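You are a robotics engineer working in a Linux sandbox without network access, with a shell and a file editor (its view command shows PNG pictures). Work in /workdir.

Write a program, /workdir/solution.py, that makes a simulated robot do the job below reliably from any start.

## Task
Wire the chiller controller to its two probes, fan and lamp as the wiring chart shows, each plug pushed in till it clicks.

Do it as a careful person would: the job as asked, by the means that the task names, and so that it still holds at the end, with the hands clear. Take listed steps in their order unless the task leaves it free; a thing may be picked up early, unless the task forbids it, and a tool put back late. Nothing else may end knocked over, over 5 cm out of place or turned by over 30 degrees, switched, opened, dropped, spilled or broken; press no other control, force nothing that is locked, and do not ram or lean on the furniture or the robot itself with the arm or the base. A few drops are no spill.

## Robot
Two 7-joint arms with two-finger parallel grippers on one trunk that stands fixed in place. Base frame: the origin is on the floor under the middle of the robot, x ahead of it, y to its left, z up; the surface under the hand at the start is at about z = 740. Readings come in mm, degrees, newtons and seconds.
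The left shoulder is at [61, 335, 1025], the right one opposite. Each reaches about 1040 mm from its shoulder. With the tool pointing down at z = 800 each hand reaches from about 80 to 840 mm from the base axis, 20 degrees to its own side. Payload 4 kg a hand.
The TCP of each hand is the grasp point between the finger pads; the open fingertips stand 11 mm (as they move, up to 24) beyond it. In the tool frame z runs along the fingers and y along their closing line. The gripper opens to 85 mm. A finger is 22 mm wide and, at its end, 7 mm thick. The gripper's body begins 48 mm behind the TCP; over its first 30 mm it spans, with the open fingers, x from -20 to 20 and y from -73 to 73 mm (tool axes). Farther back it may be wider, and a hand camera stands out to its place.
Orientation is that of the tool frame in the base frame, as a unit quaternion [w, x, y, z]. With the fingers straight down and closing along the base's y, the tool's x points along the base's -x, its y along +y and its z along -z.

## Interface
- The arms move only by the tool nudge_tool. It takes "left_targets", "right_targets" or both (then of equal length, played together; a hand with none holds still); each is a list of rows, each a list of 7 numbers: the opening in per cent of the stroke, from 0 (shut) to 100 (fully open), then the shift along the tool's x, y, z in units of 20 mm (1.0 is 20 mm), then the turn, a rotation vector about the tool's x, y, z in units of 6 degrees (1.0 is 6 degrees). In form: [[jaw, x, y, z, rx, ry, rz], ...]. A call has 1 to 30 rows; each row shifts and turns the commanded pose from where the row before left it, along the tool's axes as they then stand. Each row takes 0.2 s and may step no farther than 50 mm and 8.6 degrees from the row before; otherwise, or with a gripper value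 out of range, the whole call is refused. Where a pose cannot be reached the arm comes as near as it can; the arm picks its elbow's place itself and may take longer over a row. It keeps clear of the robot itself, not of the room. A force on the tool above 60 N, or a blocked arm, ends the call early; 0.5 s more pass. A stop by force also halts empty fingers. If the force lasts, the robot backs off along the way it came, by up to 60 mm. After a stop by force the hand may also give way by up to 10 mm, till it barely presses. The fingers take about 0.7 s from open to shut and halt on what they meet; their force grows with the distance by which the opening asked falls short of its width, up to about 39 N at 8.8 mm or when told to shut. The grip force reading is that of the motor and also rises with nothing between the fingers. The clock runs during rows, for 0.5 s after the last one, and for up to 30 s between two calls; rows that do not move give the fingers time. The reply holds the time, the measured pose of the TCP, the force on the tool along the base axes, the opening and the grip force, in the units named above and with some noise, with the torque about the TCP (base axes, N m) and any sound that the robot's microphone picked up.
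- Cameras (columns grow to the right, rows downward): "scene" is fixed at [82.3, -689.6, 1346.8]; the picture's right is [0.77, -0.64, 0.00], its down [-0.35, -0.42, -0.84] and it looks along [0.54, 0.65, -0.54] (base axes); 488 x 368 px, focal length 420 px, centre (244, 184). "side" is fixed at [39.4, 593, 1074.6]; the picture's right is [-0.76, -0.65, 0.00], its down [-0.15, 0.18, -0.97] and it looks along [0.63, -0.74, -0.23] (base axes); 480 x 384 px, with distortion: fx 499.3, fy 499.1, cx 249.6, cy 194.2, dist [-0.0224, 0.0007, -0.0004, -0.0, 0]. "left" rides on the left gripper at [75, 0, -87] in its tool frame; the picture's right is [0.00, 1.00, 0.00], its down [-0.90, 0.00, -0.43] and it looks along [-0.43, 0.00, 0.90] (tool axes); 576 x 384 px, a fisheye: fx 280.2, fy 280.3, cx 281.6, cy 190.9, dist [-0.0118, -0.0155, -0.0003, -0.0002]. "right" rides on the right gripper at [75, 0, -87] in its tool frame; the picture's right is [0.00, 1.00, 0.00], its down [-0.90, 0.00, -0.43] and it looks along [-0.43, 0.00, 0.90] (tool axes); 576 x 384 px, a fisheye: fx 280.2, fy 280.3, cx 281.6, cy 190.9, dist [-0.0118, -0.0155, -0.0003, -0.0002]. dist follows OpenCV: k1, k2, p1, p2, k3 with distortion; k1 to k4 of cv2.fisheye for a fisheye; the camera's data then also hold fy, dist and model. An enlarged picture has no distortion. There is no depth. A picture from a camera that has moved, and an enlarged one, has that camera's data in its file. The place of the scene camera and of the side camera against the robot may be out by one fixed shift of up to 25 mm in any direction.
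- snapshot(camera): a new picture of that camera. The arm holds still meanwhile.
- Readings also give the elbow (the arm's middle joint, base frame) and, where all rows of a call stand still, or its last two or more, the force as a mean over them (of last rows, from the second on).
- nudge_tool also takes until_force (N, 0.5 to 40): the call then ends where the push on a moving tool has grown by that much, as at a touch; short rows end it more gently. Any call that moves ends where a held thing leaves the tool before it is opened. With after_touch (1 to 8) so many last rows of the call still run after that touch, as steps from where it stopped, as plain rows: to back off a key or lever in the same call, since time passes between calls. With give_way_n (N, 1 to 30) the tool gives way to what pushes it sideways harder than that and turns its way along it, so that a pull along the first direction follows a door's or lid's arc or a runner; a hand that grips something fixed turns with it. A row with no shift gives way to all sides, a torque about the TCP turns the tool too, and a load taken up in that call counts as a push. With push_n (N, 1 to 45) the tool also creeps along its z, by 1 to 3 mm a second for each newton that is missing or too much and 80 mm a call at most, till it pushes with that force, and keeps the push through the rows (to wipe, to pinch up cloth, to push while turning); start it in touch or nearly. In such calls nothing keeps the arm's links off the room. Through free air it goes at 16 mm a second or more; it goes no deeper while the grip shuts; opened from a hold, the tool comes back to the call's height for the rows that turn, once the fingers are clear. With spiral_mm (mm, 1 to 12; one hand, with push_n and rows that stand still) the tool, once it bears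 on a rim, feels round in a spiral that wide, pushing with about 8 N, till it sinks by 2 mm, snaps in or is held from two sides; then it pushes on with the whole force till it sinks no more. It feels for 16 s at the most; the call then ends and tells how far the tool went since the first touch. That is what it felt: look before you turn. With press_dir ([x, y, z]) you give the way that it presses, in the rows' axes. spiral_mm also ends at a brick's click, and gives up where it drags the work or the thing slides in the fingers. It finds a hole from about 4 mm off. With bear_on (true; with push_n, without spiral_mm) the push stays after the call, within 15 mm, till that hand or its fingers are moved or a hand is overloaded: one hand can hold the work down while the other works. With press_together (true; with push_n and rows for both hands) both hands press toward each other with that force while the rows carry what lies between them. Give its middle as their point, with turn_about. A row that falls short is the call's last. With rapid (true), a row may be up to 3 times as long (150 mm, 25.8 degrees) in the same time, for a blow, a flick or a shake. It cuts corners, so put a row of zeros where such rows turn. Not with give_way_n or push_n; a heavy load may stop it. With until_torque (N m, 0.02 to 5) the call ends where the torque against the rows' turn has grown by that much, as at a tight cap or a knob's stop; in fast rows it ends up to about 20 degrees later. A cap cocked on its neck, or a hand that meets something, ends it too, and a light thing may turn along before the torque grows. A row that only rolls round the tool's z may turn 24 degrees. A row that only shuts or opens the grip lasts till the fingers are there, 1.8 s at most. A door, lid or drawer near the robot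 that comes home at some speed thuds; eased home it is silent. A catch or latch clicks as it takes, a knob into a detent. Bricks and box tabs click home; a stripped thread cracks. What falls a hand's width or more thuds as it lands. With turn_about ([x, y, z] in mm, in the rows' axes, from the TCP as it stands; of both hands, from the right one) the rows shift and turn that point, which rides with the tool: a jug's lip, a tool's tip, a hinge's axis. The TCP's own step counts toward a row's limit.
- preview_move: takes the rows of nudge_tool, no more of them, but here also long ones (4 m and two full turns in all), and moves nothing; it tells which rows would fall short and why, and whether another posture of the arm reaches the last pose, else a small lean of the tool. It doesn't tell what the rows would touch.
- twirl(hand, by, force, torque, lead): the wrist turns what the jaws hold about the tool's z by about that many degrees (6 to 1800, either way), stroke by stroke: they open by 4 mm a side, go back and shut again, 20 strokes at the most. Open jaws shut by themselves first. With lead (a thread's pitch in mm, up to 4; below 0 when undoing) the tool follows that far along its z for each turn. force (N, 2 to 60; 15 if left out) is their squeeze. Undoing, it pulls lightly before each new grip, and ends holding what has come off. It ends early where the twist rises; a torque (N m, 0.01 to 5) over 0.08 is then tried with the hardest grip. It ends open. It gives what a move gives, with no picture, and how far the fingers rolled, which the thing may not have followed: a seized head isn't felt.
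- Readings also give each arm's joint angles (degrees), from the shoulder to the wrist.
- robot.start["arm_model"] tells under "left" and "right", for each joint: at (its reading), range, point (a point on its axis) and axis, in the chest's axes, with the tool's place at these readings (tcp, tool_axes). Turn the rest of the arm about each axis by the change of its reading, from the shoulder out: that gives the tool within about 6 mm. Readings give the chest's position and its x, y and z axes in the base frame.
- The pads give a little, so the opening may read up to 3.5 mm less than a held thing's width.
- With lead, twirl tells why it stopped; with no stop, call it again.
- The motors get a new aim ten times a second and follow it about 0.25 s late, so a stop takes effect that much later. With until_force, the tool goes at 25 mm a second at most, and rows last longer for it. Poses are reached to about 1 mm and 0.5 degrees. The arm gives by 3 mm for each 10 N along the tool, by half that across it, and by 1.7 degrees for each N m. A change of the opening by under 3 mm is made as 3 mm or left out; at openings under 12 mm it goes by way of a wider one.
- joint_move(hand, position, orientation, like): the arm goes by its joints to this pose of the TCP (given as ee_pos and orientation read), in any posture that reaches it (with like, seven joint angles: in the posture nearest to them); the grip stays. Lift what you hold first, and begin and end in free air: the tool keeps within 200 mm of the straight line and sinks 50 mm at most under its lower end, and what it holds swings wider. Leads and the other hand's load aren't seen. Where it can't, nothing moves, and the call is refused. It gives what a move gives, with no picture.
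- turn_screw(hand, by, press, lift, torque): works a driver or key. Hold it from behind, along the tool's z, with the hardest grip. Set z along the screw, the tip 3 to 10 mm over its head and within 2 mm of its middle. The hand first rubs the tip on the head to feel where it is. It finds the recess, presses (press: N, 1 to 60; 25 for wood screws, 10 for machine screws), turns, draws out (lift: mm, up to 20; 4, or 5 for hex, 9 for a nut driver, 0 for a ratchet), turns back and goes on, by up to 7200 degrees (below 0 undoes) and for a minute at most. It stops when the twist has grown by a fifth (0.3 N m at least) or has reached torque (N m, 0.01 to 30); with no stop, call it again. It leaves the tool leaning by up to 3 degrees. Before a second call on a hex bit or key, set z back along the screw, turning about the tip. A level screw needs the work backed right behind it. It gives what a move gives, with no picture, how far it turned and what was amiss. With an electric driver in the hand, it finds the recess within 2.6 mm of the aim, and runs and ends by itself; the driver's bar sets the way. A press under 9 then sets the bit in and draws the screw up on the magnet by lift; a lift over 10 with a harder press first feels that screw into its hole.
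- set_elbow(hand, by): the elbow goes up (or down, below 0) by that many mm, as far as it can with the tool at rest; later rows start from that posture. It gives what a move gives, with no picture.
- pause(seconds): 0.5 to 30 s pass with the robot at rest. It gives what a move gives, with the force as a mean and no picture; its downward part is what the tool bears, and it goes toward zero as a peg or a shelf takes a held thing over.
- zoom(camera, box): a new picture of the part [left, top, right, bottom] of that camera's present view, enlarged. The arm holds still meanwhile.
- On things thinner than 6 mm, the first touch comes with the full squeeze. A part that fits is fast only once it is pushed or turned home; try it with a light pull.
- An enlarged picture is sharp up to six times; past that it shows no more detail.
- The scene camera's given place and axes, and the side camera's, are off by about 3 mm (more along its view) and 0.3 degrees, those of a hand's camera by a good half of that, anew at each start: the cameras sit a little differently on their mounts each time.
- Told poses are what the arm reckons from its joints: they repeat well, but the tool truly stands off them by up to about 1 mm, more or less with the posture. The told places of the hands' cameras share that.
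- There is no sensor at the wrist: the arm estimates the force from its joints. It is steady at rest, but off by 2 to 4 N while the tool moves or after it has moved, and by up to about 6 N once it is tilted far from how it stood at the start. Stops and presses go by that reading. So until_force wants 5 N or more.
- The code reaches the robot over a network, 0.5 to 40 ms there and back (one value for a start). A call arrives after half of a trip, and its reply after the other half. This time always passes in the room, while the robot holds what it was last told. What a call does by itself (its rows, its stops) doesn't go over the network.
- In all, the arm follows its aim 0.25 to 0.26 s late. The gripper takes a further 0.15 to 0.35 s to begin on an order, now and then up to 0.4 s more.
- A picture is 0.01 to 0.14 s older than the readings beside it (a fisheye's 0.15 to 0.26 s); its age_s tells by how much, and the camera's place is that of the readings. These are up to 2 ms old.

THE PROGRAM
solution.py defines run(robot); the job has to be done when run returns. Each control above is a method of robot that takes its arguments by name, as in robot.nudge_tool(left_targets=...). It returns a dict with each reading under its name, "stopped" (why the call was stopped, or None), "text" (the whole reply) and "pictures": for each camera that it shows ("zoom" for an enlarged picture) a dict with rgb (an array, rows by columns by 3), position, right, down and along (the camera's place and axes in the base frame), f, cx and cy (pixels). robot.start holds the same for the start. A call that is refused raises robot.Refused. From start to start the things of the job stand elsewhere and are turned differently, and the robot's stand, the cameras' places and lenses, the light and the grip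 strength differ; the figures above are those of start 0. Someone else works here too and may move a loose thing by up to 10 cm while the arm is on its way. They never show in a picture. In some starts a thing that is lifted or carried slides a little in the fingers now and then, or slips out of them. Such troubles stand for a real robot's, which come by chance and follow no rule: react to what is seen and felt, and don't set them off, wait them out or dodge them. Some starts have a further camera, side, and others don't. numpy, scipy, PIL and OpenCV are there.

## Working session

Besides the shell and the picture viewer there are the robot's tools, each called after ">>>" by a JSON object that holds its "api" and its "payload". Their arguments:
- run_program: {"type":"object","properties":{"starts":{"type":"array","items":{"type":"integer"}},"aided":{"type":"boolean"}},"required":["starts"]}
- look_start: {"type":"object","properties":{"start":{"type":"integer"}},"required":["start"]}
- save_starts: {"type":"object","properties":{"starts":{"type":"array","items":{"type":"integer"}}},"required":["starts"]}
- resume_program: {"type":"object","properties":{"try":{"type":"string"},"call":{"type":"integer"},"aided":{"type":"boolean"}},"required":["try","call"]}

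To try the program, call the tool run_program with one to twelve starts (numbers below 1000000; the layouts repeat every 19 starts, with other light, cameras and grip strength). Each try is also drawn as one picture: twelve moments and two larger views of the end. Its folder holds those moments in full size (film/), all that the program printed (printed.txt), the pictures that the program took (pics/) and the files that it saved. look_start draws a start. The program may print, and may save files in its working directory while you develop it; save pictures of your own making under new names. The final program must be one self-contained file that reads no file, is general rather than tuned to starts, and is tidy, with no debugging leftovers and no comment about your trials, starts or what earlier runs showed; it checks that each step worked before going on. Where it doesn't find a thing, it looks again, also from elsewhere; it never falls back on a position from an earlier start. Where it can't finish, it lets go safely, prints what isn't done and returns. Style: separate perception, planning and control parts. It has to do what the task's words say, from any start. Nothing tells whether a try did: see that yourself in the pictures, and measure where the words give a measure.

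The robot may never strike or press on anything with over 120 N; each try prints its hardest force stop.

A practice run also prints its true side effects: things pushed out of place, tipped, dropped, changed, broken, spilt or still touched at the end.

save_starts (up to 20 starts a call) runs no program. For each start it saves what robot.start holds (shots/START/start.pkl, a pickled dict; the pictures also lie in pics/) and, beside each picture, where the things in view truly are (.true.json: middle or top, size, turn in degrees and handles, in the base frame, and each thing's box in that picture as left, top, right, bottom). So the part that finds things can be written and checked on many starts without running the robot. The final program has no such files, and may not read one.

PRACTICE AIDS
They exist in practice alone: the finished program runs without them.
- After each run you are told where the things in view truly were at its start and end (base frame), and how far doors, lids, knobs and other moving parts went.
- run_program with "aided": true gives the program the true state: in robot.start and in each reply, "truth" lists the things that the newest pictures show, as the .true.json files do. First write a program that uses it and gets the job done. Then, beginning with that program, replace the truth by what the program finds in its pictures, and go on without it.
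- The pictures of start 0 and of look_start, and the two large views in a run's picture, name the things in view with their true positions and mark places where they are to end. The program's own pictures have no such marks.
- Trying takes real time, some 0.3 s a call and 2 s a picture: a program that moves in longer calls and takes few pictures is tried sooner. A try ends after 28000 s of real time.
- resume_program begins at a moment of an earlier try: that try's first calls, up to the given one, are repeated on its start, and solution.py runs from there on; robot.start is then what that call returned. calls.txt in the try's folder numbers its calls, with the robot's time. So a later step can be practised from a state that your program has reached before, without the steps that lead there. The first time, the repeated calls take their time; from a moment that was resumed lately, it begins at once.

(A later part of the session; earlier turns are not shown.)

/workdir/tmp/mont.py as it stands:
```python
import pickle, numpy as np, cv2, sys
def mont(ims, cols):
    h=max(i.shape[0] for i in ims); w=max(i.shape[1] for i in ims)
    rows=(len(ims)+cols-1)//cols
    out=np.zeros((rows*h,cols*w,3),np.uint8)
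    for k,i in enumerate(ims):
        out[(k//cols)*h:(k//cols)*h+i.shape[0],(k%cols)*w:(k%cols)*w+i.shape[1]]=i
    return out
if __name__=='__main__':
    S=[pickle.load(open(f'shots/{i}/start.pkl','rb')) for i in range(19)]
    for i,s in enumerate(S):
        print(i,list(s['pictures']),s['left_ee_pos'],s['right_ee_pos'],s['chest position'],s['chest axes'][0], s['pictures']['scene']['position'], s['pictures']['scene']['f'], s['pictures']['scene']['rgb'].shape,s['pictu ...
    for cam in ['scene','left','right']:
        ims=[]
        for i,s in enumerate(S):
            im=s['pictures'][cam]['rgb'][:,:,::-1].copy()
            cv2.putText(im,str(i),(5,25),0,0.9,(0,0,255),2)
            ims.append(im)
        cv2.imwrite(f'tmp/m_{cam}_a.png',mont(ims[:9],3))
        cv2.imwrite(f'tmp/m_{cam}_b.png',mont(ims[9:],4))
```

```bash
cd /workdir && cat src/p4a_arms.py src/p5_task.py
```

```text
# =============================================================================
# Control
# =============================================================================

def pose_in(reading, hand):
    w, x, y, z = reading[hand + "_orientation"]
    return Pose(np.array(reading[hand + "_ee_pos"], float), Rotation.from_quat([x, y, z, w]).as_matrix())


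def rows_between(aim, poses, jaw):
    """nudge_tool's rows that lead from the commanded pose through these poses."""
    rows = []
    for pose in poses:
        rows.append([jaw, *(aim.to_tool(pose.place) / 20.0).tolist(), *(aim.turn_to(pose) / 6.0).tolist()])
        aim = pose
    return rows


def equally_long(paths):
    length = max(len(poses) for poses in paths.values())
    return {hand: poses + poses[-1:] * (length - len(poses)) for hand, poses in paths.items()}


class Arms:
    """Moves the hands and takes their pictures; keeps track of the commanded poses."""

    def __init__(self, robot):
        self.robot = robot
        self.reading = robot.start
        self.aim = {hand: self.pose(hand) for hand in HANDS}
        self.heading = dict.fromkeys(HANDS, 0.0)
        self.jaw = dict.fromkeys(HANDS, 100.0)

    def pose(self, hand):
        return pose_in(self.reading, hand)

    def stance(self, hand):
        """The commanded stance."""
        return stance_of(self.aim[hand], self.heading[hand])

    def force(self, hand):
        return np.array(self.reading[hand + "_ft_force"], float)

    def opening(self, hand):
        return float(self.reading[hand + "_grip_width"])

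    def heard_click(self):
        return any(sound in str(self.reading.get("heard")) for sound in ("snap", "click"))

    def is_at(self, hand, pose):
        now = self.pose(hand)
        return np.linalg.norm(now.place - pose.place) < 3.0 and np.linalg.norm(now.turn_to(pose)) < 1.8

    def steps(self, hand, stances, step, turn):
        """Poses from the commanded one along these stances, at most `step` mm and `turn` degrees apart."""
        start = self.stance(hand)
        count = int(np.ceil(np.linalg.norm(self.aim[hand].turn_to(start.pose)) / turn - 0.05))
        poses = [self.aim[hand].towards(start.pose, (i + 1) / count) for i in range(count)]
        for end in stances:
            angle = np.hypot(end.heading - start.heading, end.tilt - start.tilt)
            count = int(np.ceil(max(np.linalg.norm(end.place - start.place) / step, angle / turn, 1e-3)))
            poses += [start.towards(end, (i + 1) / count).pose for i in range(count)]
            start = end
        return poses

    def play(self, paths, **options):
        """Runs lists of poses, one for each hand; tells whether they ran without a stop."""
        paths = equally_long(paths)
        for first in range(0, max(len(poses) for poses in paths.values()), 30):
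            part = {hand: poses[first:first + 30] for hand, poses in paths.items()}
            self.reading = self.robot.nudge_tool(**options, **{
                hand + "_targets": rows_between(self.aim[hand], poses, self.jaw[hand]) for hand, poses in part.items()})
            for hand, poses in part.items():
                ends = [stance_of(pose, 0.0).heading for pose in poses]
                self.heading[hand] = float(np.unwrap([self.heading[hand], *ends], period=360.0)[-1])
                self.aim[hand] = self.pose(hand) if self.reading["stopped"] else poses[-1]
            if self.reading["stopped"]:
                return False
        return True

    def move(self, hand, stances, step, **options):
        """Moves one hand where it may touch things; tells whether it ran without a stop."""
        return self.play({hand: self.steps(hand, stances, step, 6.0)}, **options)

    def travel(self, paths, step=45.0):
        """Moves hands through free air and lets them settle; tells whether they arrived.

        In free air the measured pose tells the commanded one, so any error in its reckoning is taken out.
        """
        for _ in range(2):
            if not self.play({hand: self.steps(hand, path + path[-1:], step, 8.0) for hand, path in paths.items()}):
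                return False
            missed = [hand for hand, path in paths.items() if not self.is_at(hand, path[-1].pose)]
            for hand in paths:
                self.aim[hand] = self.aim[hand].towards(self.pose(hand), 1.0 if hand in missed else 0.4)
            paths = {hand: paths[hand][-1:] for hand in missed}
            if not paths:
                return True
            print("   missed", missed, [l for l in self.reading["text"].splitlines() if "reach" in l or "stopped" in l])  # DEV
        return False

    def can_reach(self, paths):
        paths = equally_long({hand: self.steps(hand, path, 1000.0, 60.0) for hand, path in paths.items()})
        try:
            reply = self.robot.preview_move(**{
                hand + "_targets": rows_between(self.aim[hand], poses, self.jaw[hand]) for hand, poses in paths.items()})
        except self.robot.Refused:
            print("   preview refused")  # DEV
            return False
        if "every row is in reach" not in reply["text"]: print("   preview:", reply["text"][:260])  # DEV
        return "every row is in reach" in reply["text"]

    def take_posture(self, hand, stance):
        """Goes to a stance by the joints, in the posture from which the work begins."""
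        x, y, z, w = Rotation.from_matrix(stance.pose.axes).as_quat().tolist()
        try:
            self.reading = self.robot.joint_move(hand=hand, position=stance.place.tolist(),
                                                 orientation=[w, x, y, z], like=list(POSTURE))
        except self.robot.Refused:
            return self.travel({hand: [stance]})
        self.aim[hand], self.heading[hand] = self.pose(hand), stance.heading
        return self.is_at(hand, stance.pose)

    def set_opening(self, hand, width):
        """Sets the opening that the next rows ask for."""
        self.jaw[hand] = float(np.clip(100.0 * width / STROKE, 0.0, 100.0))

    def grip(self, hand, width):
        """Opens or shuts the fingers where the hand stands; returns the opening reached."""
        self.set_opening(hand, width)
        self.play({hand: [self.aim[hand]] * 3})
        return self.opening(hand)

    def snapshot(self, hand):
        return View(self.robot.snapshot(camera=hand)["pictures"][hand])

    def zoom(self, hand, points):
        """An enlarged picture of the part of the hand camera's view that holds these points."""
        lens = View(self.robot.start["pictures"][hand])
        as_at_start = pose_in(self.robot.start, hand).to_base(self.pose(hand).to_tool(points))
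        pixels = lens.project(as_at_start).reshape(-1, 2)
        size = np.array(lens.rgb.shape[1::-1])
        low, high = pixels.min(axis=0), pixels.max(axis=0)
        half = np.clip(high - low, 96.0, size) / 2.0
        middle = np.clip((low + high) / 2.0, half, size - half)
        box = [int(round(value)) for value in (*(middle - half), *(middle + half))]
        return View(self.robot.zoom(camera=hand, box=box)["pictures"]["zoom"])


class Trouble(Exception):
    """A step did not work."""


def require(condition, trouble):
    if not condition:
        raise Trouble(trouble)


class Surveyor:
    """Moves the hands' cameras about to find the sockets, read the chart and see how things lie."""

    ROW_VIEWS = ((290.0, 170.0, 1050.0, 25.0), (250.0, 140.0, 1010.0, 27.0), (310.0, 260.0, 1070.0, 25.0))
    CHART_VIEWS = ((150.0, 40.0, 1180.0, 38.0), (110.0, 120.0, 1160.0, 36.0), (130.0, -40.0, 1200.0, 36.0))

    def __init__(self, arms):
        self.arms = arms

    def find_bench(self):
        """The row of boxes, with the colour that the chart gives each socket."""
        box = self.find_box()
        rough = Bench(box[0] - 10.0, box[1] - 180.0)
        for hand in HANDS:
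            self.arms.take_posture(hand, rough.lookout(hand))
        places = self.find_all_sockets(rough)
        bench = Bench(np.mean([place[0] for place in places.values()]), np.mean([places[port][1] for port in PORTS]))
        colours = self.find_wiring(bench)
        bench.sockets = [Socket(name, np.array([bench.face, place[1], SOCKET_Z]), colours[name])
                         for name, place in places.items()]
        return bench

    def find_box(self):
        box = find_blue_box(View(self.arms.robot.start["pictures"]["left"]))
        for place in ((400.0, 200.0), (300.0, 280.0), (500.0, 100.0)):
            if box is None:
                self.arms.travel({"left": [Stance(np.array([*place, 1130.0]), 0.0, 15.0)]})
                box = find_blue_box(self.arms.snapshot("left"))
        require(box is not None, "the boxes were not found")
        return box

    def row_pictures(self, bench, before, aside, height, tilt):
        """Enlarged pictures along the boxes' faces, each with the place that it is aimed at."""
        self.arms.travel({hand: [bench.viewpoint(before, aside * SIDE[hand], height, tilt)] for hand in HANDS})
        for hand, offset in product(HANDS, (-110.0, 70.0)):
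            middle = bench.at(0.0, (aside + offset) * SIDE[hand], SOCKET_Z)
            yield self.arms.zoom(hand, grid(middle, LEFT, UP, [-120.0, 120.0], [-15.0, 45.0])), middle

    def find_all_sockets(self, rough):
        earlier = []
        for viewpoint in self.ROW_VIEWS:
            sightings = [(place, read_label(view, place)) for view, middle in self.row_pictures(rough, *viewpoint)
                         for place in find_sockets(view, middle, across=150.0, upright=36.0, plain=True)]
            earlier += sightings
            if places := name_sockets(sightings) or name_sockets(earlier):
                return places
        raise Trouble("the sockets and their labels were not all made out")

    def find_wiring(self, bench):
        for viewpoint in self.CHART_VIEWS:
            stance = bench.viewpoint(*viewpoint)
            self.arms.travel({"left": [stance], "right": [bench.making_room("right", [stance])]})
            view = self.arms.snapshot("left")
            if bars := find_bars(view, bench.face):
                view = self.arms.zoom("left", chart_points(bars, [-0.2, 2.0], [-0.8, 3.5]))
                if colours := read_chart(view, bench.face):
                    return colours
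        raise Trouble("the chart could not be read")

    def look_over(self, bench, outward=0.0):
        """The loose plugs, seen from the two lookouts."""
        self.arms.travel({hand: [bench.lookout(hand, outward)] for hand in HANDS})
        views = [self.arms.snapshot(hand) for hand in HANDS]
        plugs = [(abs(plug.place[1] - view.place[1]), plug)
                 for hand, view in zip(HANDS, views) for plug in find_plugs(view, bench.half(hand))]
        seated = [socket.plug for socket in bench.sockets if socket.filled]
        return Scene([plug for plug in distinct([plug for _, plug in sorted(plugs, key=lambda item: item[0])])
                      if not any(plug.colour == other.colour and distance(plug.place, other.place) < 30.0
                                 for other in seated)], views)


class Handler:
    """Carries out one move with one hand, and checks each step of it."""

    def __init__(self, arms, bench, move):
        self.arms, self.bench, self.move = arms, bench, move
        self.hand, self.grip = move.grip.hand, move.grip
        self.room = {OTHER[self.hand]: [bench.making_room(OTHER[self.hand], path_of(bench, move))]}

    def say(self, text): print(f"{self.arms.reading['t']:6.1f}    {text}")  # DEV
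    def is_in_reach(self):
        return self.arms.can_reach({self.hand: path_of(self.bench, self.move), **self.room})

    def run(self):
        try:
            {"connect": self.connect, "shift": self.shift, "rake": self.rake}[self.move.kind]()
        finally:
            self.withdraw()

    def withdraw(self):
        """Lets go, and goes up clear of the leads and boxes."""
        if self.arms.jaw[self.hand] == 0.0:
            self.arms.grip(self.hand, GRIP_OPENING)
        stance = self.arms.stance(self.hand)
        clear = stance.shifted(-stance.pose.axes[:, 2] * 35.0)
        self.arms.travel({self.hand: [clear, clear.raised_to(max(clear.place[2], TABLE_Z + 200.0))]}, step=35.0)

    def look_closely(self, path, opening):
        """Goes over the plug and sees where it lies now."""
        self.arms.set_opening(self.hand, opening)
        require(self.arms.travel({self.hand: path, **self.room}), "the hand did not get over the plug")
        plug = self.move.plug
        near = find_plugs(self.arms.snapshot(self.hand), plug.around(np.arange(-45.0, 45.0), np.arange(-35.0, 35.0)))
        for seen in near:
            if seen.colour == plug.colour and distance(seen.place, plug.place) < 14.0 and abs(wrap(seen.heading - plug.heading)) < 25.0:
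                self.say(f"close look {(seen.place - plug.place).round(1)[:2]} {wrap(seen.heading - plug.heading):.1f}")  # DEV
                return seen
        raise Trouble("the plug is no longer where it was seen")

    def rake(self):
        """Draws a plug away from the boxes with the fingertips, till the hand has room to take it."""
        arms, hand = self.arms, self.hand
        over = rake_stance(self.bench, self.move.plug).shifted(-AHEAD * 15.0)
        plug = self.look_closely(approach_path(over), RAKE_OPENING)
        down = rake_stance(self.bench, plug)
        require(down, "there is no room for the fingers at the plug")
        arms.travel({hand: [down.shifted(-down.pose.axes[:, 2] * 20.0)]}, step=15.0)
        behind = arms.move(hand, [down], 4.0, until_force=6.0)
        self.say(f"rake behind {behind} heel {(arms.pose(hand).to_base(HEEL) - plug.place).round(1)}")  # DEV
        start = arms.stance(hand)
        end = start.shifted(-AHEAD * max(plug.place[0] - self.bench.face + 84.0, 30.0))
        arms.move(hand, [start, start, end], 6.0, **({} if behind else {"push_n": 7.0}))
        arms.move(hand, [end.shifted([3.0, 0.0, 6.0])], 6.0)

    def take(self):
        """Shuts the fingers on the plug; returns its pose on the bench."""
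        arms, hand = self.arms, self.hand
        plug = self.look_closely(approach_path(self.grip.stance(self.move.plug)), GRIP_OPENING)
        stance = self.grip.stance(plug)
        stance = replace(stance, heading=wrap(stance.heading, arms.stance(hand).heading))
        require(self.bench.clears(stance, GRIP_OPENING - 6.0), "the plug is too near the boxes")
        require(arms.travel({hand: [stance.shifted(UP * 16.0)]}, step=15.0), "the hand did not get down to the plug")
        arms.move(hand, [stance], 5.0, until_force=8.0)
        above = arms.pose(hand).place[2] - stance.place[2]
        require(above < 3.5, "the fingers came down on something")
        width = arms.grip(hand, 0.0)
        self.say(f"width {width} above {above:.1f} off {(arms.pose(hand).place - stance.place).round(1)} F {arms.force(hand)}")  # DEV
        require(abs(width - BODY_WIDTH) < 1.5 if self.grip.offset == 0.0 else 1.5 < width < 15.5, "the grip missed")
        self.grip = replace(self.grip, height=self.grip.height + arms.pose(hand).place[2] - stance.place[2])
        return plug

    def shift(self):
        """Lays a plug down where it can be taken properly."""
        self.lay_down(shift_path(self.grip, self.take(), self.move.goal))

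    def lay_down(self, path):
        self.arms.travel({self.hand: path}, step=20.0)
        self.arms.move(self.hand, [path[-1].shifted(-UP * 7.0)], 4.0, until_force=6.0)

    def held_plug(self):
        """The held plug's pose, if it has not slid since it was taken."""
        pose = self.arms.pose(self.hand)
        return Plug(self.move.plug.colour, pose.to_base(self.grip.point), stance_of(pose, 0.0).heading)

    def look_at_held(self):
        plug = self.held_plug()
        view = self.arms.zoom(self.hand, plug.around([-36.0, 90.0], [-15.0, 15.0]))
        marks = read_marks(view, plug)
        self.say(f"marks {marks and marks.ahead.round(1)} {marks and round(marks.aside, 1)} width {self.arms.opening(self.hand)}")  # DEV
        return view, marks

    def connect(self):
        """Takes a plug to its socket and pushes it home; if that fails, the plug is laid back."""
        arms, hand, socket = self.arms, self.hand, self.move.socket
        plug = self.take()
        _, taken = self.look_at_held()
        require(taken, "the plug is not seen between the fingers")
        path = carry_path(self.bench, self.grip, plug, socket)
        try:
            require(arms.travel({hand: path}, step=25.0), "the plug did not get to its socket")
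            view, marks = self.look_at_held()
            require(marks and arms.opening(hand) > BODY_WIDTH - 2.0, "the plug slipped out")
            holes = find_sockets(view, socket.place, across=12.0, upright=12.0, plain=False)
            self.say(f"holes {[(h - socket.place).round(1)[:2] for h in holes]} slide {(marks.ahead - taken.ahead).round(1)}")  # DEV
            require(marks.slide_from(taken) < 3.0, "the plug slid in the fingers")
            hole = holes[0] if holes else socket.place
            self.push_home(replace(socket, place=hole - [np.nanmedian(taken.ahead), marks.aside, 0.0]).plug)
            socket.filled = True
        except Trouble:
            arms.snapshot(hand)  # DEV
            if arms.opening(hand) > 2.0:
                self.draw_out(path[-1])
                self.lay_down([*path[-2:0:-1], self.grip.stance(plug).shifted(UP * 8.0)])
            raise

    def draw_out(self, ready):
        stance = self.arms.stance(self.hand)
        self.arms.move(self.hand, [stance.shifted(AHEAD * min(ready.place[0] - stance.place[0], 0.0))], 6.0)

    def push_home(self, home):
        """Brings the pin into the hole, then pushes in short steps till the plug clicks."""
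        arms, hand = self.arms, self.hand

        def depth():
            return self.held_plug().place[0] - home.place[0] + PIN_LENGTH

        def at_depth(wanted):
            return self.grip.stance(home).shifted(AHEAD * (wanted - PIN_LENGTH))

        arms.travel({hand: [at_depth(-4.0)]}, step=8.0)
        rest = arms.force(hand)
        arms.move(hand, [at_depth(7.0)], 3.0)
        self.say(f"entered {depth():.1f} F {(arms.force(hand) - rest).round(1)}")  # DEV
        if depth() < 3.0:
            arms.move(hand, [at_depth(-1.0)], 4.0)
            arms.play({hand: [arms.aim[hand]] * 2}, push_n=10.0, spiral_mm=7.0,
                      press_dir=(AHEAD @ arms.aim[hand].axes).tolist())
            self.say(f"spiral {depth():.1f} at {(self.held_plug().place - home.place).round(1)} {arms.reading['stopped']}")  # DEV
            require(depth() > 4.0, "the pin did not find the hole")
        clicked = arms.heard_click()
        log = []  # DEV
        for _ in range(25):
            load = arms.force(hand) - rest
            log.append(f"{depth():.0f}:{-load[0]:.0f}")  # DEV
            if (clicked and depth() > PIN_LENGTH - 4.0) or -load[0] > HARDEST_PUSH or depth() > PIN_LENGTH + 5.0:
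                break
            arms.move(hand, [self.yielding_step(load)], 10.0)
            clicked = clicked or arms.heard_click()
        self.say(f"clicked {clicked} depth {depth():.1f} at {(self.held_plug().place - home.place).round(1)} " + " ".join(log))  # DEV
        arms.move(hand, [stance_of(arms.pose(hand), 0.0)], 6.0)
        require(clicked, "the plug did not click")

    def yielding_step(self, load):
        """A step into the socket that gives way to side loads and undoes the arm's sag, lest the pin jam."""
        aim, now = self.arms.stance(self.hand), stance_of(self.arms.pose(self.hand), 0.0)
        place = aim.pose.to_base(self.grip.point) + [3.5, *np.clip(load[1:] * [0.28, 0.18], -2.0, 2.0)]
        return stance_with(self.grip.point, place, aim.heading - 0.7 * now.heading, aim.tilt + 0.7 * (GRIP_TILT - now.tilt))


def wire_up(arms, surveyor, bench):
    """Makes move after move till all sockets are filled or nothing more can be tried."""
    tried = Counter()
    for _ in range(24):
        if all(socket.filled for socket in bench.sockets):
            return
        scene = surveyor.look_over(bench)
        print(f"{arms.reading['t']:6.1f} see " + " ".join(f"{p.colour[0]}({bench.face - p.place[0]:.0f},{p.place[1] - bench.middle:.0f},{p.heading:.0f})" for p in scene.plugs))  # DEV
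        handlers = (Handler(arms, bench, move) for move in ranked_moves(bench, scene, tried))
        handler = next((handler for handler in handlers if handler.is_in_reach()), None)
        if handler is None:
            return
        move = handler.move
        print(f"       == {move.kind} {move.plug.colour} {move.socket.name} {move.grip} {move.goal or ''}")  # DEV
        tried[move.key] += 1
        try:
            handler.run()
        except Trouble as trouble:
            print(f"The {move.plug.colour} plug for {move.socket.name}: {trouble}.")


def run(robot):
    arms = Arms(robot)
    surveyor = Surveyor(arms)
    bench = surveyor.find_bench()
    print(f"face {bench.face:.1f} middle {bench.middle:.1f}", [(s.name, s.colour, round(s.place[1] - bench.middle)) for s in bench.sockets])  # DEV
    wire_up(arms, surveyor, bench)
    surveyor.look_over(bench)
    list(surveyor.row_pictures(bench, *surveyor.ROW_VIEWS[0]))  # DEV
    print("Not done:", [socket.name for socket in bench.sockets if not socket.filled])
```

```bash
cd /workdir && cat src/p2b_sockets.py src/p2c_plugs.py src/p2d_held.py
```

```text
def ring_response(face, step, plain):
    """How much each place of a face looks like a dark hole in a bright ring; if `plain`, on bare ground."""
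    reach = int(np.ceil(9.5 / step))
    down, across = np.mgrid[-reach:reach + 1, -reach:reach + 1] * step
    radius, angle = np.hypot(across, down), np.degrees(np.arctan2(down, across))

    def mean_over(image, region):
        return cv2.filter2D(image, -1, (region / region.sum()).astype(np.float32))

    ring, ground = np.abs(radius - SOCKET_RING - 0.2) < 0.5, np.abs(radius - 8.0) < 1.5
    hole = mean_over(face, radius < SOCKET_RING - 1.0)
    arcs = [mean_over(face, ring & (np.abs(wrap(angle - middle)) < 30.0)) for middle in range(0, 360, 45)]
    clutter = np.sqrt(np.abs(mean_over(face ** 2, ground) - mean_over(face, ground) ** 2))
    return np.min(arcs, axis=0) - hole - 2.0 * clutter * plain


def find_sockets(view, near, across, upright, plain):
    """The places of the empty sockets seen round a place on the boxes' faces, plainest first."""
    step = 0.25
    points = grid(near, LEFT, UP, np.arange(-across, across, step), np.arange(-upright, upright, step))
    response = ring_response(view.sample(view.light, points), step, plain)
    response[~ndimage.binary_erosion(view.sees(points), iterations=int(5.0 / step))] = 0.0
    labels, _ = ndimage.label(response > 0.07)
    found = []
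    for index, window in enumerate(ndimage.find_objects(labels), start=1):
        patch = response[window] * (labels[window] == index)
        weights = np.maximum(patch - 0.5 * patch.max(), 0.0)
        middle = np.average(points[window].reshape(-1, 3), axis=0, weights=weights.ravel())
        found.append((patch.max(), view.hit(view.project(middle), UP * SOCKET_Z, UP)))
    return [place for _, place in sorted(found, key=lambda item: -item[0])]


def inked_columns(strip, ground):
    """The columns in which a strip of print stands out from its ground, lighter or darker."""
    contrast = np.abs(strip - np.median(ground))
    return np.flatnonzero((contrast > max(0.5 * np.percentile(contrast, 97), 0.08)).sum(axis=0) > 1)


def read_label(view, socket):
    """The width of the first word over that of the second, in the two lines above a socket."""
    widths = []
    for height in LABEL_LINES:
        points = grid(socket + UP * height, LEFT, UP, np.arange(-29, 29, 0.25), np.arange(-5, 2.5, 0.25))
        strip = view.sample(view.light, points)
        columns = inked_columns(strip, np.hstack([strip[:, :16], strip[:, -16:]]))
        if len(columns) < 20 or not view.sees(points).all():
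            return np.nan
        widths.append(np.ptp(columns))
    return widths[0] / widths[1]


def names_for(ratios):
    """The devices' names in the order of these word ratios, or None if they don't clearly fit."""
    def misfits(names):
        return np.abs(np.log(np.array(ratios) / [WORD_RATIOS[name] for name in names]))

    if len(ratios) != len(WORD_RATIOS):
        return None
    best = min(permutations(WORD_RATIOS), key=lambda names: np.nansum(np.minimum(misfits(names), 0.2)))
    return list(best) if np.sum(misfits(best) < 0.08) >= len(ratios) - 1 else None


def name_sockets(sightings):
    """The eight sockets' places by name, from (place, word ratio) sightings; None if they don't add up."""
    groups = []
    for place, ratio in sorted(sightings, key=lambda sighting: -sighting[0][1]):
        if not groups or groups[-1][-1][0][1] - place[1] > PORT_PITCH / 3:
            groups.append([])
        groups[-1].append((place, ratio))
    places = np.array([np.mean([place for place, _ in group], axis=0) for group in groups])
    ratios = [np.median([ratio for _, ratio in group if np.isfinite(ratio)] or [np.nan]) for group in groups]
    for first in range(len(groups) - len(PORTS) + 1):
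        last = first + len(PORTS)
        if np.all(np.abs(np.diff(places[first:last, 1]) + PORT_PITCH) < 7.0):
            names = names_for(ratios[:first] + ratios[last:])
            return names and dict(zip([*names[:first], *PORTS, *names[first:]], places))
    return None


def find_bars(view, face_x):
    """The chart's coloured bars from the top down, as (colour, two ends on an upright plane), or None."""
    behind_boxes = np.array([face_x + 100.0, 0.0, 0.0])
    bars = []
    for colour, strength in view.colours.items():
        rows, columns = np.nonzero(strength > 0.22)
        places = view.hit(np.stack([columns, rows], axis=-1), behind_boxes, AHEAD)
        beyond = (places[:, 2] > TABLE_Z + 70.0) & (view.ray(np.stack([columns, rows], axis=-1))[:, 0] > 0.3)
        mask = np.zeros(strength.shape, np.uint8)
        mask[rows[beyond], columns[beyond]] = 1
        labels, count = ndimage.label(cv2.dilate(mask, disc(1)))
        spans = []
        for index in range(1, count + 1):
            part = places[beyond & (labels[rows, columns] == index)]
            if len(part) >= 30:
                _, spread, axes = np.linalg.svd(part - part.mean(axis=0), full_matrices=False)
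                along = (part - part.mean(axis=0)) @ axes[0]
                ends = part.mean(axis=0) + np.outer([along.min(), along.max()], axes[0])
                if spread[0] > 7.0 * spread[1] and np.ptp(along) > 40.0:
                    spans.append(ends[np.argsort(-ends[:, 1])])
        if not spans:
            return None
        bars.append((colour, min(spans, key=lambda ends: abs(ends[:, 1].mean() - view.place[1]))))
    return sorted(bars, key=lambda bar: -bar[1][:, 2].mean())


def chart_points(bars, across, down):
    """Places on the chart as seen on the bars' plane; `across` is in bars, `down` in rows."""
    corners = np.array([[end, row] for row in range(len(bars)) for end in (0, 1)], float)
    ends = np.concatenate([ends for _, ends in bars])
    mapping, _ = cv2.findHomography(corners, ends[:, 1:])
    flat = cv2.perspectiveTransform(np.stack(np.meshgrid(across, down), axis=-1).astype(float), mapping)
    return np.concatenate([np.full(flat.shape[:2] + (1,), ends[0, 0]), flat], axis=-1)


def read_name(view, bars, row):
    """The width of the first word over that of the second, in the frame at a bar's right end."""
    points = chart_points(bars, np.linspace(1.027, 1.76, 300), row + np.linspace(-0.4, 0.08, 50))
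    strip = view.sample(view.light, points)
    columns = inked_columns(strip, strip[[0, -1]])
    if len(columns) < 100 or not view.sees(points).all():
        return np.nan
    gap = int(np.argmax(np.diff(columns)))
    return (columns[gap] - columns[0] + 1) / (columns[-1] - columns[gap + 1] + 1)


def read_chart(view, face_x):
    """The colour of the lead that belongs in each socket, by the socket's name; None if unsure."""
    bars = find_bars(view, face_x)
    names = bars and names_for([read_name(view, bars, row) for row in range(len(bars))])
    return names and {end: colour for port, (colour, _), device in zip(PORTS, bars, names) for end in (port, device)}


@dataclass(frozen=True)
class Plug:
    """A plug on the bench: the middle of its body and the way that its pin points."""
    colour: str
    place: np.ndarray
    heading: float

    def along(self, distances):
        return self.place + np.multiply.outer(distances, level(self.heading))

    def around(self, along, across):
        return grid(self.place, level(self.heading), level(self.heading + 90.0), along, across)


def body_outline(eye):
    """Points on the outline of a plug's body seen from `eye`, with their outward ways and weights."""
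    core = np.array([BODY_LENGTH, BODY_WIDTH, BODY_WIDTH]) / 2.0 - BODY_ROUNDING
    points, outward, weights = [], [], []
    for axis, half in zip(np.eye(3), core):
        across = np.cross(unit(eye), axis)
        shares = np.linspace(-1.0, 1.0, int(half))
        for way in (across, -across):
            way = way / (np.linalg.norm(way) + 1e-9)
            points += [np.sign(way) * core + BODY_ROUNDING * way + share * half * axis for share in shares]
            outward += [way] * len(shares)
            weights += [np.linalg.norm(across)] * len(shares)
    return np.array(points), np.array(outward), np.array(weights) / np.sum(weights)


def fit_body(view, strength, plug, shift, turn, edge):
    """The pose within `shift` mm and `turn` degrees whose outline best follows the colour's edge."""
    eye = Rotation.from_euler("Z", -plug.heading, degrees=True).apply(view.place - plug.place)
    points, outward, weights = body_outline(eye)
    shares = np.linspace(-1.0, 1.0, 7)
    trials = np.stack(np.meshgrid(shares * shift, shares * shift, shares * turn), axis=-1).reshape(-1, 3)
    turns = Rotation.from_euler("Z", plug.heading + trials[:, 2:], degrees=True).as_matrix()
    places = plug.place + trials * [1.0, 1.0, 0.0]
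    inner, outer = (view.sample(strength, places[:, None] + (points + side * edge * outward) @ turns.swapaxes(1, 2))
                    for side in (-1.0, 1.0))
    scores = (inner - outer) @ weights
    best = int(np.argmax(scores))
    return Plug(plug.colour, places[best], plug.heading + trials[best, 2]), scores[best]


def backness(view, strength, plug):
    """How much the plug's back shows a black sleeve and a lead of its colour."""
    rear = -BODY_LENGTH / 2
    sleeve = view.sample(view.light, plug.around(rear - np.linspace(4.0, 7.5, 5), [-1.5, 0.0, 1.5]) + UP * 1.5)
    bench = view.sample(view.light, plug.around(rear - np.linspace(4.0, 20.0, 5), [-16.0, -11.0, 11.0, 16.0]))
    lead = view.sample(strength, plug.around(rear - np.linspace(13.0, 24.0, 8), np.linspace(-6.0, 6.0, 13)))
    return np.median(bench) - np.median(sleeve) + lead.max(axis=0).mean()


def fit_plug(view, strength, colour, place):
    """The plug whose body lies about this place, with how well its outline fits; None if it is no plug."""
    rough = [fit_body(view, strength, Plug(colour, place, heading), 7.0, 15.0, 2.5) for heading in range(0, 180, 30)]
    plug = max(rough, key=lambda fit: fit[1])[0]
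    for shift, turn, edge in ((2.4, 7.5, 1.5), (0.6, 2.4, 1.0)):
        plug, _ = fit_body(view, strength, plug, shift, turn, edge)
    _, contrast = fit_body(view, strength, plug, 0.0, 0.0, 2.0)
    plug = max((replace(plug, heading=wrap(plug.heading + turn)) for turn in (0.0, 180.0)),
               key=lambda turned: backness(view, strength, turned))
    lines = np.median(view.sample(strength, plug.around(np.linspace(-11.0, 11.0, 12), [-4.5, 0.0, 4.5])), axis=1)
    solid = lines.min() > max(0.65 * lines.max(), 0.12)
    whole = view.sees(plug.around([-24.0, 24.0], [-8.0, 8.0])).all()
    if solid and whole and contrast > 0.35 * lines.max() and backness(view, strength, plug) > 0.55:
        return plug, contrast / lines.max()
    return None


def find_plugs(view, points):
    """The plugs that lie on a part of the bench (a grid of 1 mm), the best fitting first."""
    fits = []
    for colour, strength in view.colours.items():
        laid_flat = view.sample(strength, points)
        solid = cv2.morphologyEx(laid_flat, cv2.MORPH_OPEN, disc(4), borderValue=0.0)
        labels, count = ndimage.label(solid > np.maximum(0.14, 0.6 * ndimage.maximum_filter(laid_flat, 13)))
        blobs = (points[labels == index] for index in range(1, count + 1))
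        fits += [fit_plug(view, strength, colour, blob.mean(axis=0)) for blob in blobs if 45 < len(blob) < 1500]
    return distinct([plug for plug, _ in sorted(filter(None, fits), key=lambda fit: -fit[1])])


def distinct(plugs):
    """These plugs without the later sightings of one that is listed already."""
    kept = []
    for plug in plugs:
        if not any(plug.colour == other.colour and np.linalg.norm(plug.place - other.place) < 13.0 for other in kept):
            kept.append(plug)
    return kept


@dataclass(frozen=True)
class Marks:
    """How a plug is seen from behind, against where it should be."""
    ahead: np.ndarray       # of the sleeve's end, the sleeve's base and the body's front; NaN if unseen
    aside: float            # of the body, to the left

    def slide_from(self, before):
        return float(np.nanmedian(np.abs(self.ahead - before.ahead)))


def read_marks(view, plug):
    """The marks of a plug that should lie level at this pose, or None if it is not seen there."""
    along, across = np.arange(-55.0, 35.0, 0.2), np.arange(-12.0, 12.1, 0.2)
    chroma = np.ptp(balanced(view.rgb), axis=2) * (view.colours[plug.colour] > 0.2)
    top = view.sample(chroma, plug.around(along, across) + UP * BODY_WIDTH / 2)
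    profile = ndimage.uniform_filter1d(top[np.abs(across) < 3.0].mean(axis=0), 3)
    labels, _ = ndimage.label(profile > max(0.25 * np.percentile(profile, 85), 0.03))
    runs = [run for run, in ndimage.find_objects(labels) if run.stop - run.start > 8]
    pairs = [(lead, body) for lead, body in zip(runs, runs[1:])
             if 5.0 < along[body.start] - along[lead.stop] < 18.0 and np.ptp(along[body]) > 16.0]
    if not pairs:
        return None
    lead, body = min(pairs, key=lambda pair: abs(along[pair[1].start] + BODY_LENGTH / 2))
    breadth = top[:, body.start + 35:body.start + 80].mean(axis=1)
    sides = across[breadth > 0.5 * np.percentile(breadth, 80)][[0, -1]]
    front = along[body.stop - 1] if np.ptp(along[body]) < BODY_LENGTH + 9.0 and body.stop < len(along) else np.nan
    return Marks(np.array([along[lead.stop], along[body.start], front]) - expected_marks(view, plug), sides.mean())


def expected_marks(view, plug):
    """Where the marks of a plug at this pose show on the level of its top face."""
    rounded = BODY_ROUNDING * (1.0 - np.sqrt(0.5))
    edges = ((-BODY_LENGTH / 2 - SLEEVE_LENGTH, 2.2), (-BODY_LENGTH / 2, 4.5),
             (BODY_LENGTH / 2 - rounded, BODY_WIDTH / 2 - rounded))
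    points = np.array([plug.along(along) + UP * height for along, height in edges])
    return (view.hit(view.project(points), plug.place + UP * BODY_WIDTH / 2, UP) - plug.place) @ level(plug.heading)


@dataclass
class Scene:
    """What lies on the bench: the loose plugs, and the pictures in which they were found."""
    plugs: list
    views: list

    def shows(self, points, colours):
        """Whether one of these colours is seen at each of a two-dimensional array of points."""
        nearest = np.argmin([np.abs(points[..., 1] - view.place[1]) for view in self.views], axis=0)
        seen = [np.any([view.sample(view.colours[colour], points) > 0.22 for colour in colours], axis=0)
                for view in self.views]
        return np.choose(nearest, seen)

    def mates(self, plug):
        return [other for other in self.plugs if other.colour == plug.colour and other is not plug]
```

```bash
cd /workdir && cat src/p3_plan.py; cat dev/lib.py
```

```text
# =============================================================================
# Planning
# =============================================================================

@dataclass(eq=False)
class Socket:
    name: str
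    place: np.ndarray
    colour: str = ""
    filled: bool = False

    @property
    def plug(self):
        """Its plug as it stands when it is home."""
        return Plug(self.colour, self.place - AHEAD * (BODY_LENGTH / 2 + 0.5), 0.0)


@dataclass
class Bench:
    """The row of boxes: the x of their faces, the y of the controller's middle, and their sockets."""
    face: float
    middle: float
    sockets: list = field(default_factory=list)

    def at(self, before, aside, height):
        """The place `before` the faces and `aside` to the left of the controller's middle."""
        return np.array([self.face - before, self.middle + aside, height])

    def nearer_hand(self, place):
        return "left" if place[1] > self.middle else "right"

    def viewpoint(self, before, aside, height, tilt):
        return stance_with(CAMERA_AT, self.at(before, aside, height), 0.0, tilt)

    def lookout(self, hand, outward=0.0):
        """Where a hand waits and looks down on its half of the bench."""
        return self.viewpoint(205.0 + 0.15 * outward, (230.0 + outward) * SIDE[hand], 1110.0 + 0.5 * outward, 0.0)

    def making_room(self, hand, stances):
        """Where a hand waits while the other goes through these stances."""
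        reach = max((stance.place[1] - self.middle) * SIDE[hand] for stance in stances)
        return self.lookout(hand, float(np.clip(reach + 110.0, 0.0, 400.0)))

    def half(self, hand):
        """A grid over the part of the bench that is seen from a hand's lookout."""
        return grid(self.at(0.0, 0.0, LYING_Z), LEFT * SIDE[hand], -AHEAD,
                    np.arange(-70.0, 470.0), np.arange(2.0, 300.0))

    def blocks(self):
        """Lowest and highest corners of blocks round the boxes and the plugs that are in them."""
        blocks = [(self.at(0.0, -105.0, TABLE_Z), self.at(-150.0, 105.0, TABLE_Z + 96.0)),
                  (self.at(24.0, -13.0, TABLE_Z), self.at(0.0, 13.0, TABLE_Z + 5.0))]
        for socket in self.sockets:
            if socket.name not in PORTS:
                blocks.append((socket.place + [0.0, -39.0, -36.0], socket.place + [80.0, 39.0, 35.0]))
                blocks.append((socket.place + [15.0, -39.0, 0.0], socket.place + [80.0, 39.0, 111.0]))
            if socket.filled:
                blocks.append((socket.place + [-50.0, -7.0, -7.0], socket.place + [0.0, 7.0, 7.0]))
        return np.array(blocks).transpose(1, 0, 2)

    def clears(self, stance, opening):
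        """Whether the hand keeps off the blocks in this stance."""
        low, high = self.blocks()
        points = stance.pose.to_base(hand_outline(opening))[:, None]
        return np.linalg.norm(np.maximum(np.maximum(low - points, points - high), 0.0), axis=-1).min() > 3.0


def hand_outline(opening):
    """Points on the outside of the gripper and its camera, in the tool frame."""
    half = opening / 2
    sections = ((FINGERTIP, 11.0, half + 7.5), (-5.0, 13.0, half + 14.0), (-27.0, 20.0, half + 33.0),
                (-45.0, 20.0, half / 2 + 49.0), (-69.0, 20.0, half / 3 + 63.0), (-95.0, 40.0, 40.0))
    ring = np.array([(x, y) for x in np.linspace(-1.0, 1.0, 5) for y in np.linspace(-1.0, 1.0, 7)])
    rings = np.array([np.c_[ring * (depth, width), np.full(len(ring), z)] for z, depth, width in sections])
    shares = np.linspace(0.0, 1.0, 4)[:, None, None, None]
    camera = CAMERA_AT + np.c_[ring * (22.0, 48.0), np.full(len(ring), 6.0)]
    return np.vstack([(rings[:-1] * (1.0 - shares) + rings[1:] * shares).reshape(-1, 3), camera])


@dataclass(frozen=True)
class Grip:
    """A way to take a plug: by its body (offset 0) or elsewhere along it, with the hand facing either way."""
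    hand: str
    offset: float = 0.0
    turn: float = 0.0
    height: float = LOW_GRIP

    @property
    def point(self):
        """The point of the plug's axis between the pads, in the tool frame."""
        return HEEL + np.array([BODY_LENGTH / 2, 0.0, BODY_WIDTH / 2 - self.height]) @ tool_axes(0.0, GRIP_TILT)

    @property
    def pads(self):
        """How far along the plug the pads' middle is from the body's."""
        return self.offset - 3.0 * np.cos(np.radians(self.turn))

    def stance(self, plug):
        heading = wrap(plug.heading + self.turn, 125.0 * SIDE[self.hand])
        return stance_with(self.point, plug.along(self.offset), heading, GRIP_TILT)


@dataclass(frozen=True)
class Move:
    """What to do next with a loose plug: "connect" it, "shift" it to `goal` or "rake" it off the boxes."""
    kind: str
    plug: Plug
    socket: Socket
    grip: Grip
    goal: Plug = None

    @property
    def key(self):
        return self.kind, self.socket.name, self.grip.hand, self.grip.offset, self.grip.turn


def socket_for(bench, scene, plug):
    """The empty socket for a plug: of a lead's two ends, the left one goes to the left socket."""
    empty = sorted((s for s in bench.sockets if s.colour == plug.colour and not s.filled), key=lambda s: s.place[1])
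    if len(empty) == 2 and scene.mates(plug):
        return empty[int(plug.place[1] > scene.mates(plug)[0].place[1])]
    return min(empty, key=lambda socket: distance(socket.place, plug.place), default=None)


def foreign(plug):
    return [colour for colour in HUES if colour != plug.colour]


def lead_beside(scene, plug, grip):
    """For either finger, whether a lead lies where it comes down."""
    along = grip.pads + np.arange(-13.0, 14.0, 2.0)
    return [scene.shows(plug.around(along, side * np.arange(8.0, 22.0, 2.0)) - UP * 4.0, foreign(plug)).any()
            or scene.shows(plug.around(along, [side * 19.0, side * 21.0]), [plug.colour]).any() for side in (-1, 1)]


def is_blocked(scene, plug, grip):
    """Whether a lead lies over the plug, or another plug beside it, where the fingers are to close."""
    along = grip.pads + np.arange(-14.0, 15.0, 2.0)
    over = scene.shows(plug.around(along, [-2.0, 0.0, 2.0]) + UP * 6.0, foreign(plug)).all(axis=0).any()
    fingers = plug.around(along, [-16.0, 16.0]).reshape(-1, 1, 3)
    return over or any(distance(fingers, other.along(np.linspace(-18.0, 40.0, 15))).min() < 10.0
                       for other in scene.plugs if other is not plug)


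def free_spot(bench, scene, plug, grip):
    """A pose near a plug's own in which it can be taken properly, or None."""
    hand = bench.nearer_hand(plug.place)
    anchors = [s.place for s in bench.sockets if s.colour == plug.colour and s.filled]
    start = grip.stance(plug).heading
    spots = []
    for before, aside, turn in product(np.arange(85.0, 200.0, 16.0), np.arange(-144.0, 145.0, 16.0), (0, -45, 45, -90, 90)):
        spot = Plug(plug.colour, bench.at(before, plug.place[1] - bench.middle + aside, LYING_Z), plug.heading + turn)
        drawn_out = (spot.place - plug.place) @ level(plug.heading) * np.sign(grip.offset)
        taut = any(distance(spot.place, anchor) > max(LEAD_LENGTH - 80.0, distance(plug.place, anchor)) for anchor in anchors)
        handy = -45.0 < wrap(spot.heading) * SIDE[hand] < 125.0 and abs(grip.stance(spot).heading - start) < 100.0
        if handy and not taut and abs(spot.place[1] - bench.middle) < 300.0 and (drawn_out > 40.0 or not grip.offset):
            spots.append((distance(spot.place, plug.place) + 0.7 * abs(turn), spot))
    for _, spot in sorted(spots, key=lambda item: item[0]):
        ground = spot.around(np.arange(-26.0, 48.0, 3.0), np.arange(-21.0, 22.0, 3.0))
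        if (not scene.shows(ground, foreign(plug)).any()
                and all(bench.clears(way.stance(spot), GRIP_OPENING + 12.0) for way in (grip, Grip(hand)))):
            return spot
    return None


def rake_stance(bench, plug):
    """The fingers' stance behind a plug that lies too near the boxes or, where there is no room, on top of it."""
    heading = float(np.clip(wrap(2.0 * (plug.heading + 90.0)) / 2.0, -25.0, 25.0))
    for behind in np.arange(14.0, -7.0, -2.0):
        heel = plug.along(-3.0) + level(heading) * behind + UP * (TABLE_Z + 2.0 - LYING_Z)
        stance = stance_with(HEEL, heel, heading, 20.0)
        if bench.clears(stance, RAKE_OPENING):
            return stance
    return None


def covering(bench, scene, colour):
    """How much the arc of this lead, once it is plugged in, would lie over other leads' plugs."""
    ends = [socket.place for socket in bench.sockets if socket.colour == colour]
    share = np.linspace(0.0, 1.0, 40)[:, None]
    arc = ends[0] + (ends[1] - ends[0]) * share ** 2 * (3.0 - 2.0 * share) - AHEAD * (40.0 + 720.0 * share * (1.0 - share))
    return sum(max(0.0, 1.0 - distance(arc, plug.place).min() / 50.0) for plug in scene.plugs if plug.colour != colour)


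def turn_cost(bench, scene, plug, socket):
    """Low for the plug that should go first: a begun lead is finished, then leads that cover no plugs."""
    mates = scene.mates(plug)
    if not mates:
        return 0.0
    before = bench.face - (plug.place[0] + mates[0].place[0]) / 2
    return 1.0 + 2.0 * covering(bench, scene, plug.colour) + before / 150.0 - distance(socket.place, mates[0].place) / 3000.0


def moves_for(bench, scene, plug, socket):
    """The moves that bring a plug nearer to its socket, each with its cost."""
    near = bench.nearer_hand(plug.place)
    for hand, offset, turn in product((near, OTHER[near]), (0.0, 33.0, -24.0, -45.0), (0.0, 180.0)):
        grip = Grip(hand, offset, turn)
        beside = lead_beside(scene, plug, grip)
        grip = replace(grip, height=HIGH_GRIP if any(beside) and offset == 0.0 else LOW_GRIP)
        stance = grip.stance(plug)
        if abs(stance.heading) > 200.0 or not bench.clears(stance, GRIP_OPENING):
            continue
        cost = 1.5 * (hand != near) + abs(stance.heading) / 300.0 + 8.0 * is_blocked(scene, plug, grip)
        if offset == turn == 0.0:
            yield cost + 0.3 * sum(beside), Move("connect", plug, socket, grip)
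        yield cost + 4.0 + abs(offset) / 40.0 + (1.5 if offset else 0.3) * sum(beside), Move("shift", plug, socket, grip)
    if not bench.clears(Grip(near).stance(plug), GRIP_OPENING) and rake_stance(bench, plug):
        yield -1.0, Move("rake", plug, socket, Grip(near))


def ranked_moves(bench, scene, tried):
    """All moves, the most promising first; those that were tried before fall behind."""
    moves = []
    for plug in scene.plugs:
        socket = socket_for(bench, scene, plug)
        if socket:
            first = turn_cost(bench, scene, plug, socket)
            moves += [(first + cost + 2.0 * tried[move.key], move) for cost, move in moves_for(bench, scene, plug, socket)]
    for _, move in sorted(moves, key=lambda item: item[0]):
        if move.kind != "shift":
            yield move
        elif goal := free_spot(bench, scene, move.plug, move.grip):
            yield replace(move, goal=goal)


def approach_path(stance):
    return [stance.shifted(UP * 140.0), stance.shifted(UP * 45.0)]


def carry_path(bench, grip, plug, socket):
    """From the bench to the look before the socket. The plug is turned first, so that its lead bows outward."""
    def holding(before, y, height, heading=0.0):
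        return grip.stance(Plug(plug.colour, np.array([bench.face - before, y, height]), heading))

    before, y = bench.face - plug.place[0], plug.place[1]
    swing = -70.0 * np.sin(np.radians(plug.heading))
    ready = BODY_LENGTH / 2 + PIN_LENGTH + LOOK_GAP
    return [holding(before, y, LYING_Z + 18.0, plug.heading), holding(max(before, 90.0), y, CARRY_Z, plug.heading),
            holding(np.clip(before, 95.0, 130.0), y + swing, CARRY_Z), holding(95.0, socket.place[1], CARRY_Z),
            holding(ready, socket.place[1], SOCKET_Z + 18.0), holding(ready, socket.place[1], SOCKET_Z)]


def shift_path(grip, plug, goal):
    """From the bench to another place on it. A plug that is not held by its body is first drawn out lengthwise."""
    start = grip.stance(plug).shifted(level(plug.heading) * np.sign(grip.offset) * 40.0 + UP * 8.0)
    end = grip.stance(goal)
    return [start, start.shifted(UP * 25.0), end.shifted(UP * 33.0), end.shifted(UP * 8.0)]


def path_of(bench, move):
    """The stances that the hand goes through in a move."""
    if move.kind == "rake":
        stance = rake_stance(bench, move.plug)
        return [stance.shifted(UP * 140.0), stance, stance.shifted(-AHEAD * 60.0)]
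    stance = move.grip.stance(move.plug)
    if move.kind == "shift":
        return [*approach_path(stance), stance, *shift_path(move.grip, move.plug, move.goal)]
    return [*approach_path(stance), stance, *carry_path(bench, move.grip, move.plug, move.socket),
            move.grip.stance(move.socket.plug)]
import glob, pickle, json, sys
sys.path.insert(0,'/workdir/tmp')
from mont import mont
for _f in sorted(glob.glob('/workdir/src/p[0-9]*.py')): exec(compile(open(_f).read(),_f,'exec'))
np.set_printoptions(precision=2,suppress=True,linewidth=200)
def P(path): return pickle.load(open(path,'rb'))
def V(entry):
    v=View.__new__(View); v.__dict__.update(entry[0]); return v
def B(v): return v.rgb[:,:,::-1].copy()
STN={0:(665,-50),1:(565,100),2:(665,0),3:(615,50),4:(565,-100),5:(565,-50),6:(565,50),7:(465,100),8:(665,50),9:(665,50),10:(665,100),11:(515,0),12:(515,50),13:(515,-50),14:(565,0),15:(615,0),16:(565,50),17:(565,0),18:(515,50)}
def truth(k):
    T={}
    for f in glob.glob(f'/workdir/shots/{k}/pics/*.true.json'):
        for t in json.load(open(f))['things']:
            if t['name'].endswith(' plug'): T[tuple(t['centre'])]=t
    return list(T.values())
def L(run, n):
    f=glob.glob(f'/workdir/runs/{run}/pics/{n:03d}_*.png')[0]
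    d=json.load(open(f[:-3]+'json')); d['rgb']=cv2.imread(f)[:,:,::-1].copy(); return View(d)
def show(run, ns, cols=3, scale=1.0, out='tmp/v.png'):
    ims=[]
    for n in ns:
        im=cv2.resize(B(L(run,n)),None,fx=scale,fy=scale,interpolation=cv2.INTER_AREA); cv2.putText(im,str(n),(4,20),0,0.7,(0,255,255),2); ims.append(im)
    cv2.imwrite('/workdir/'+out,mont(ims,cols))
```

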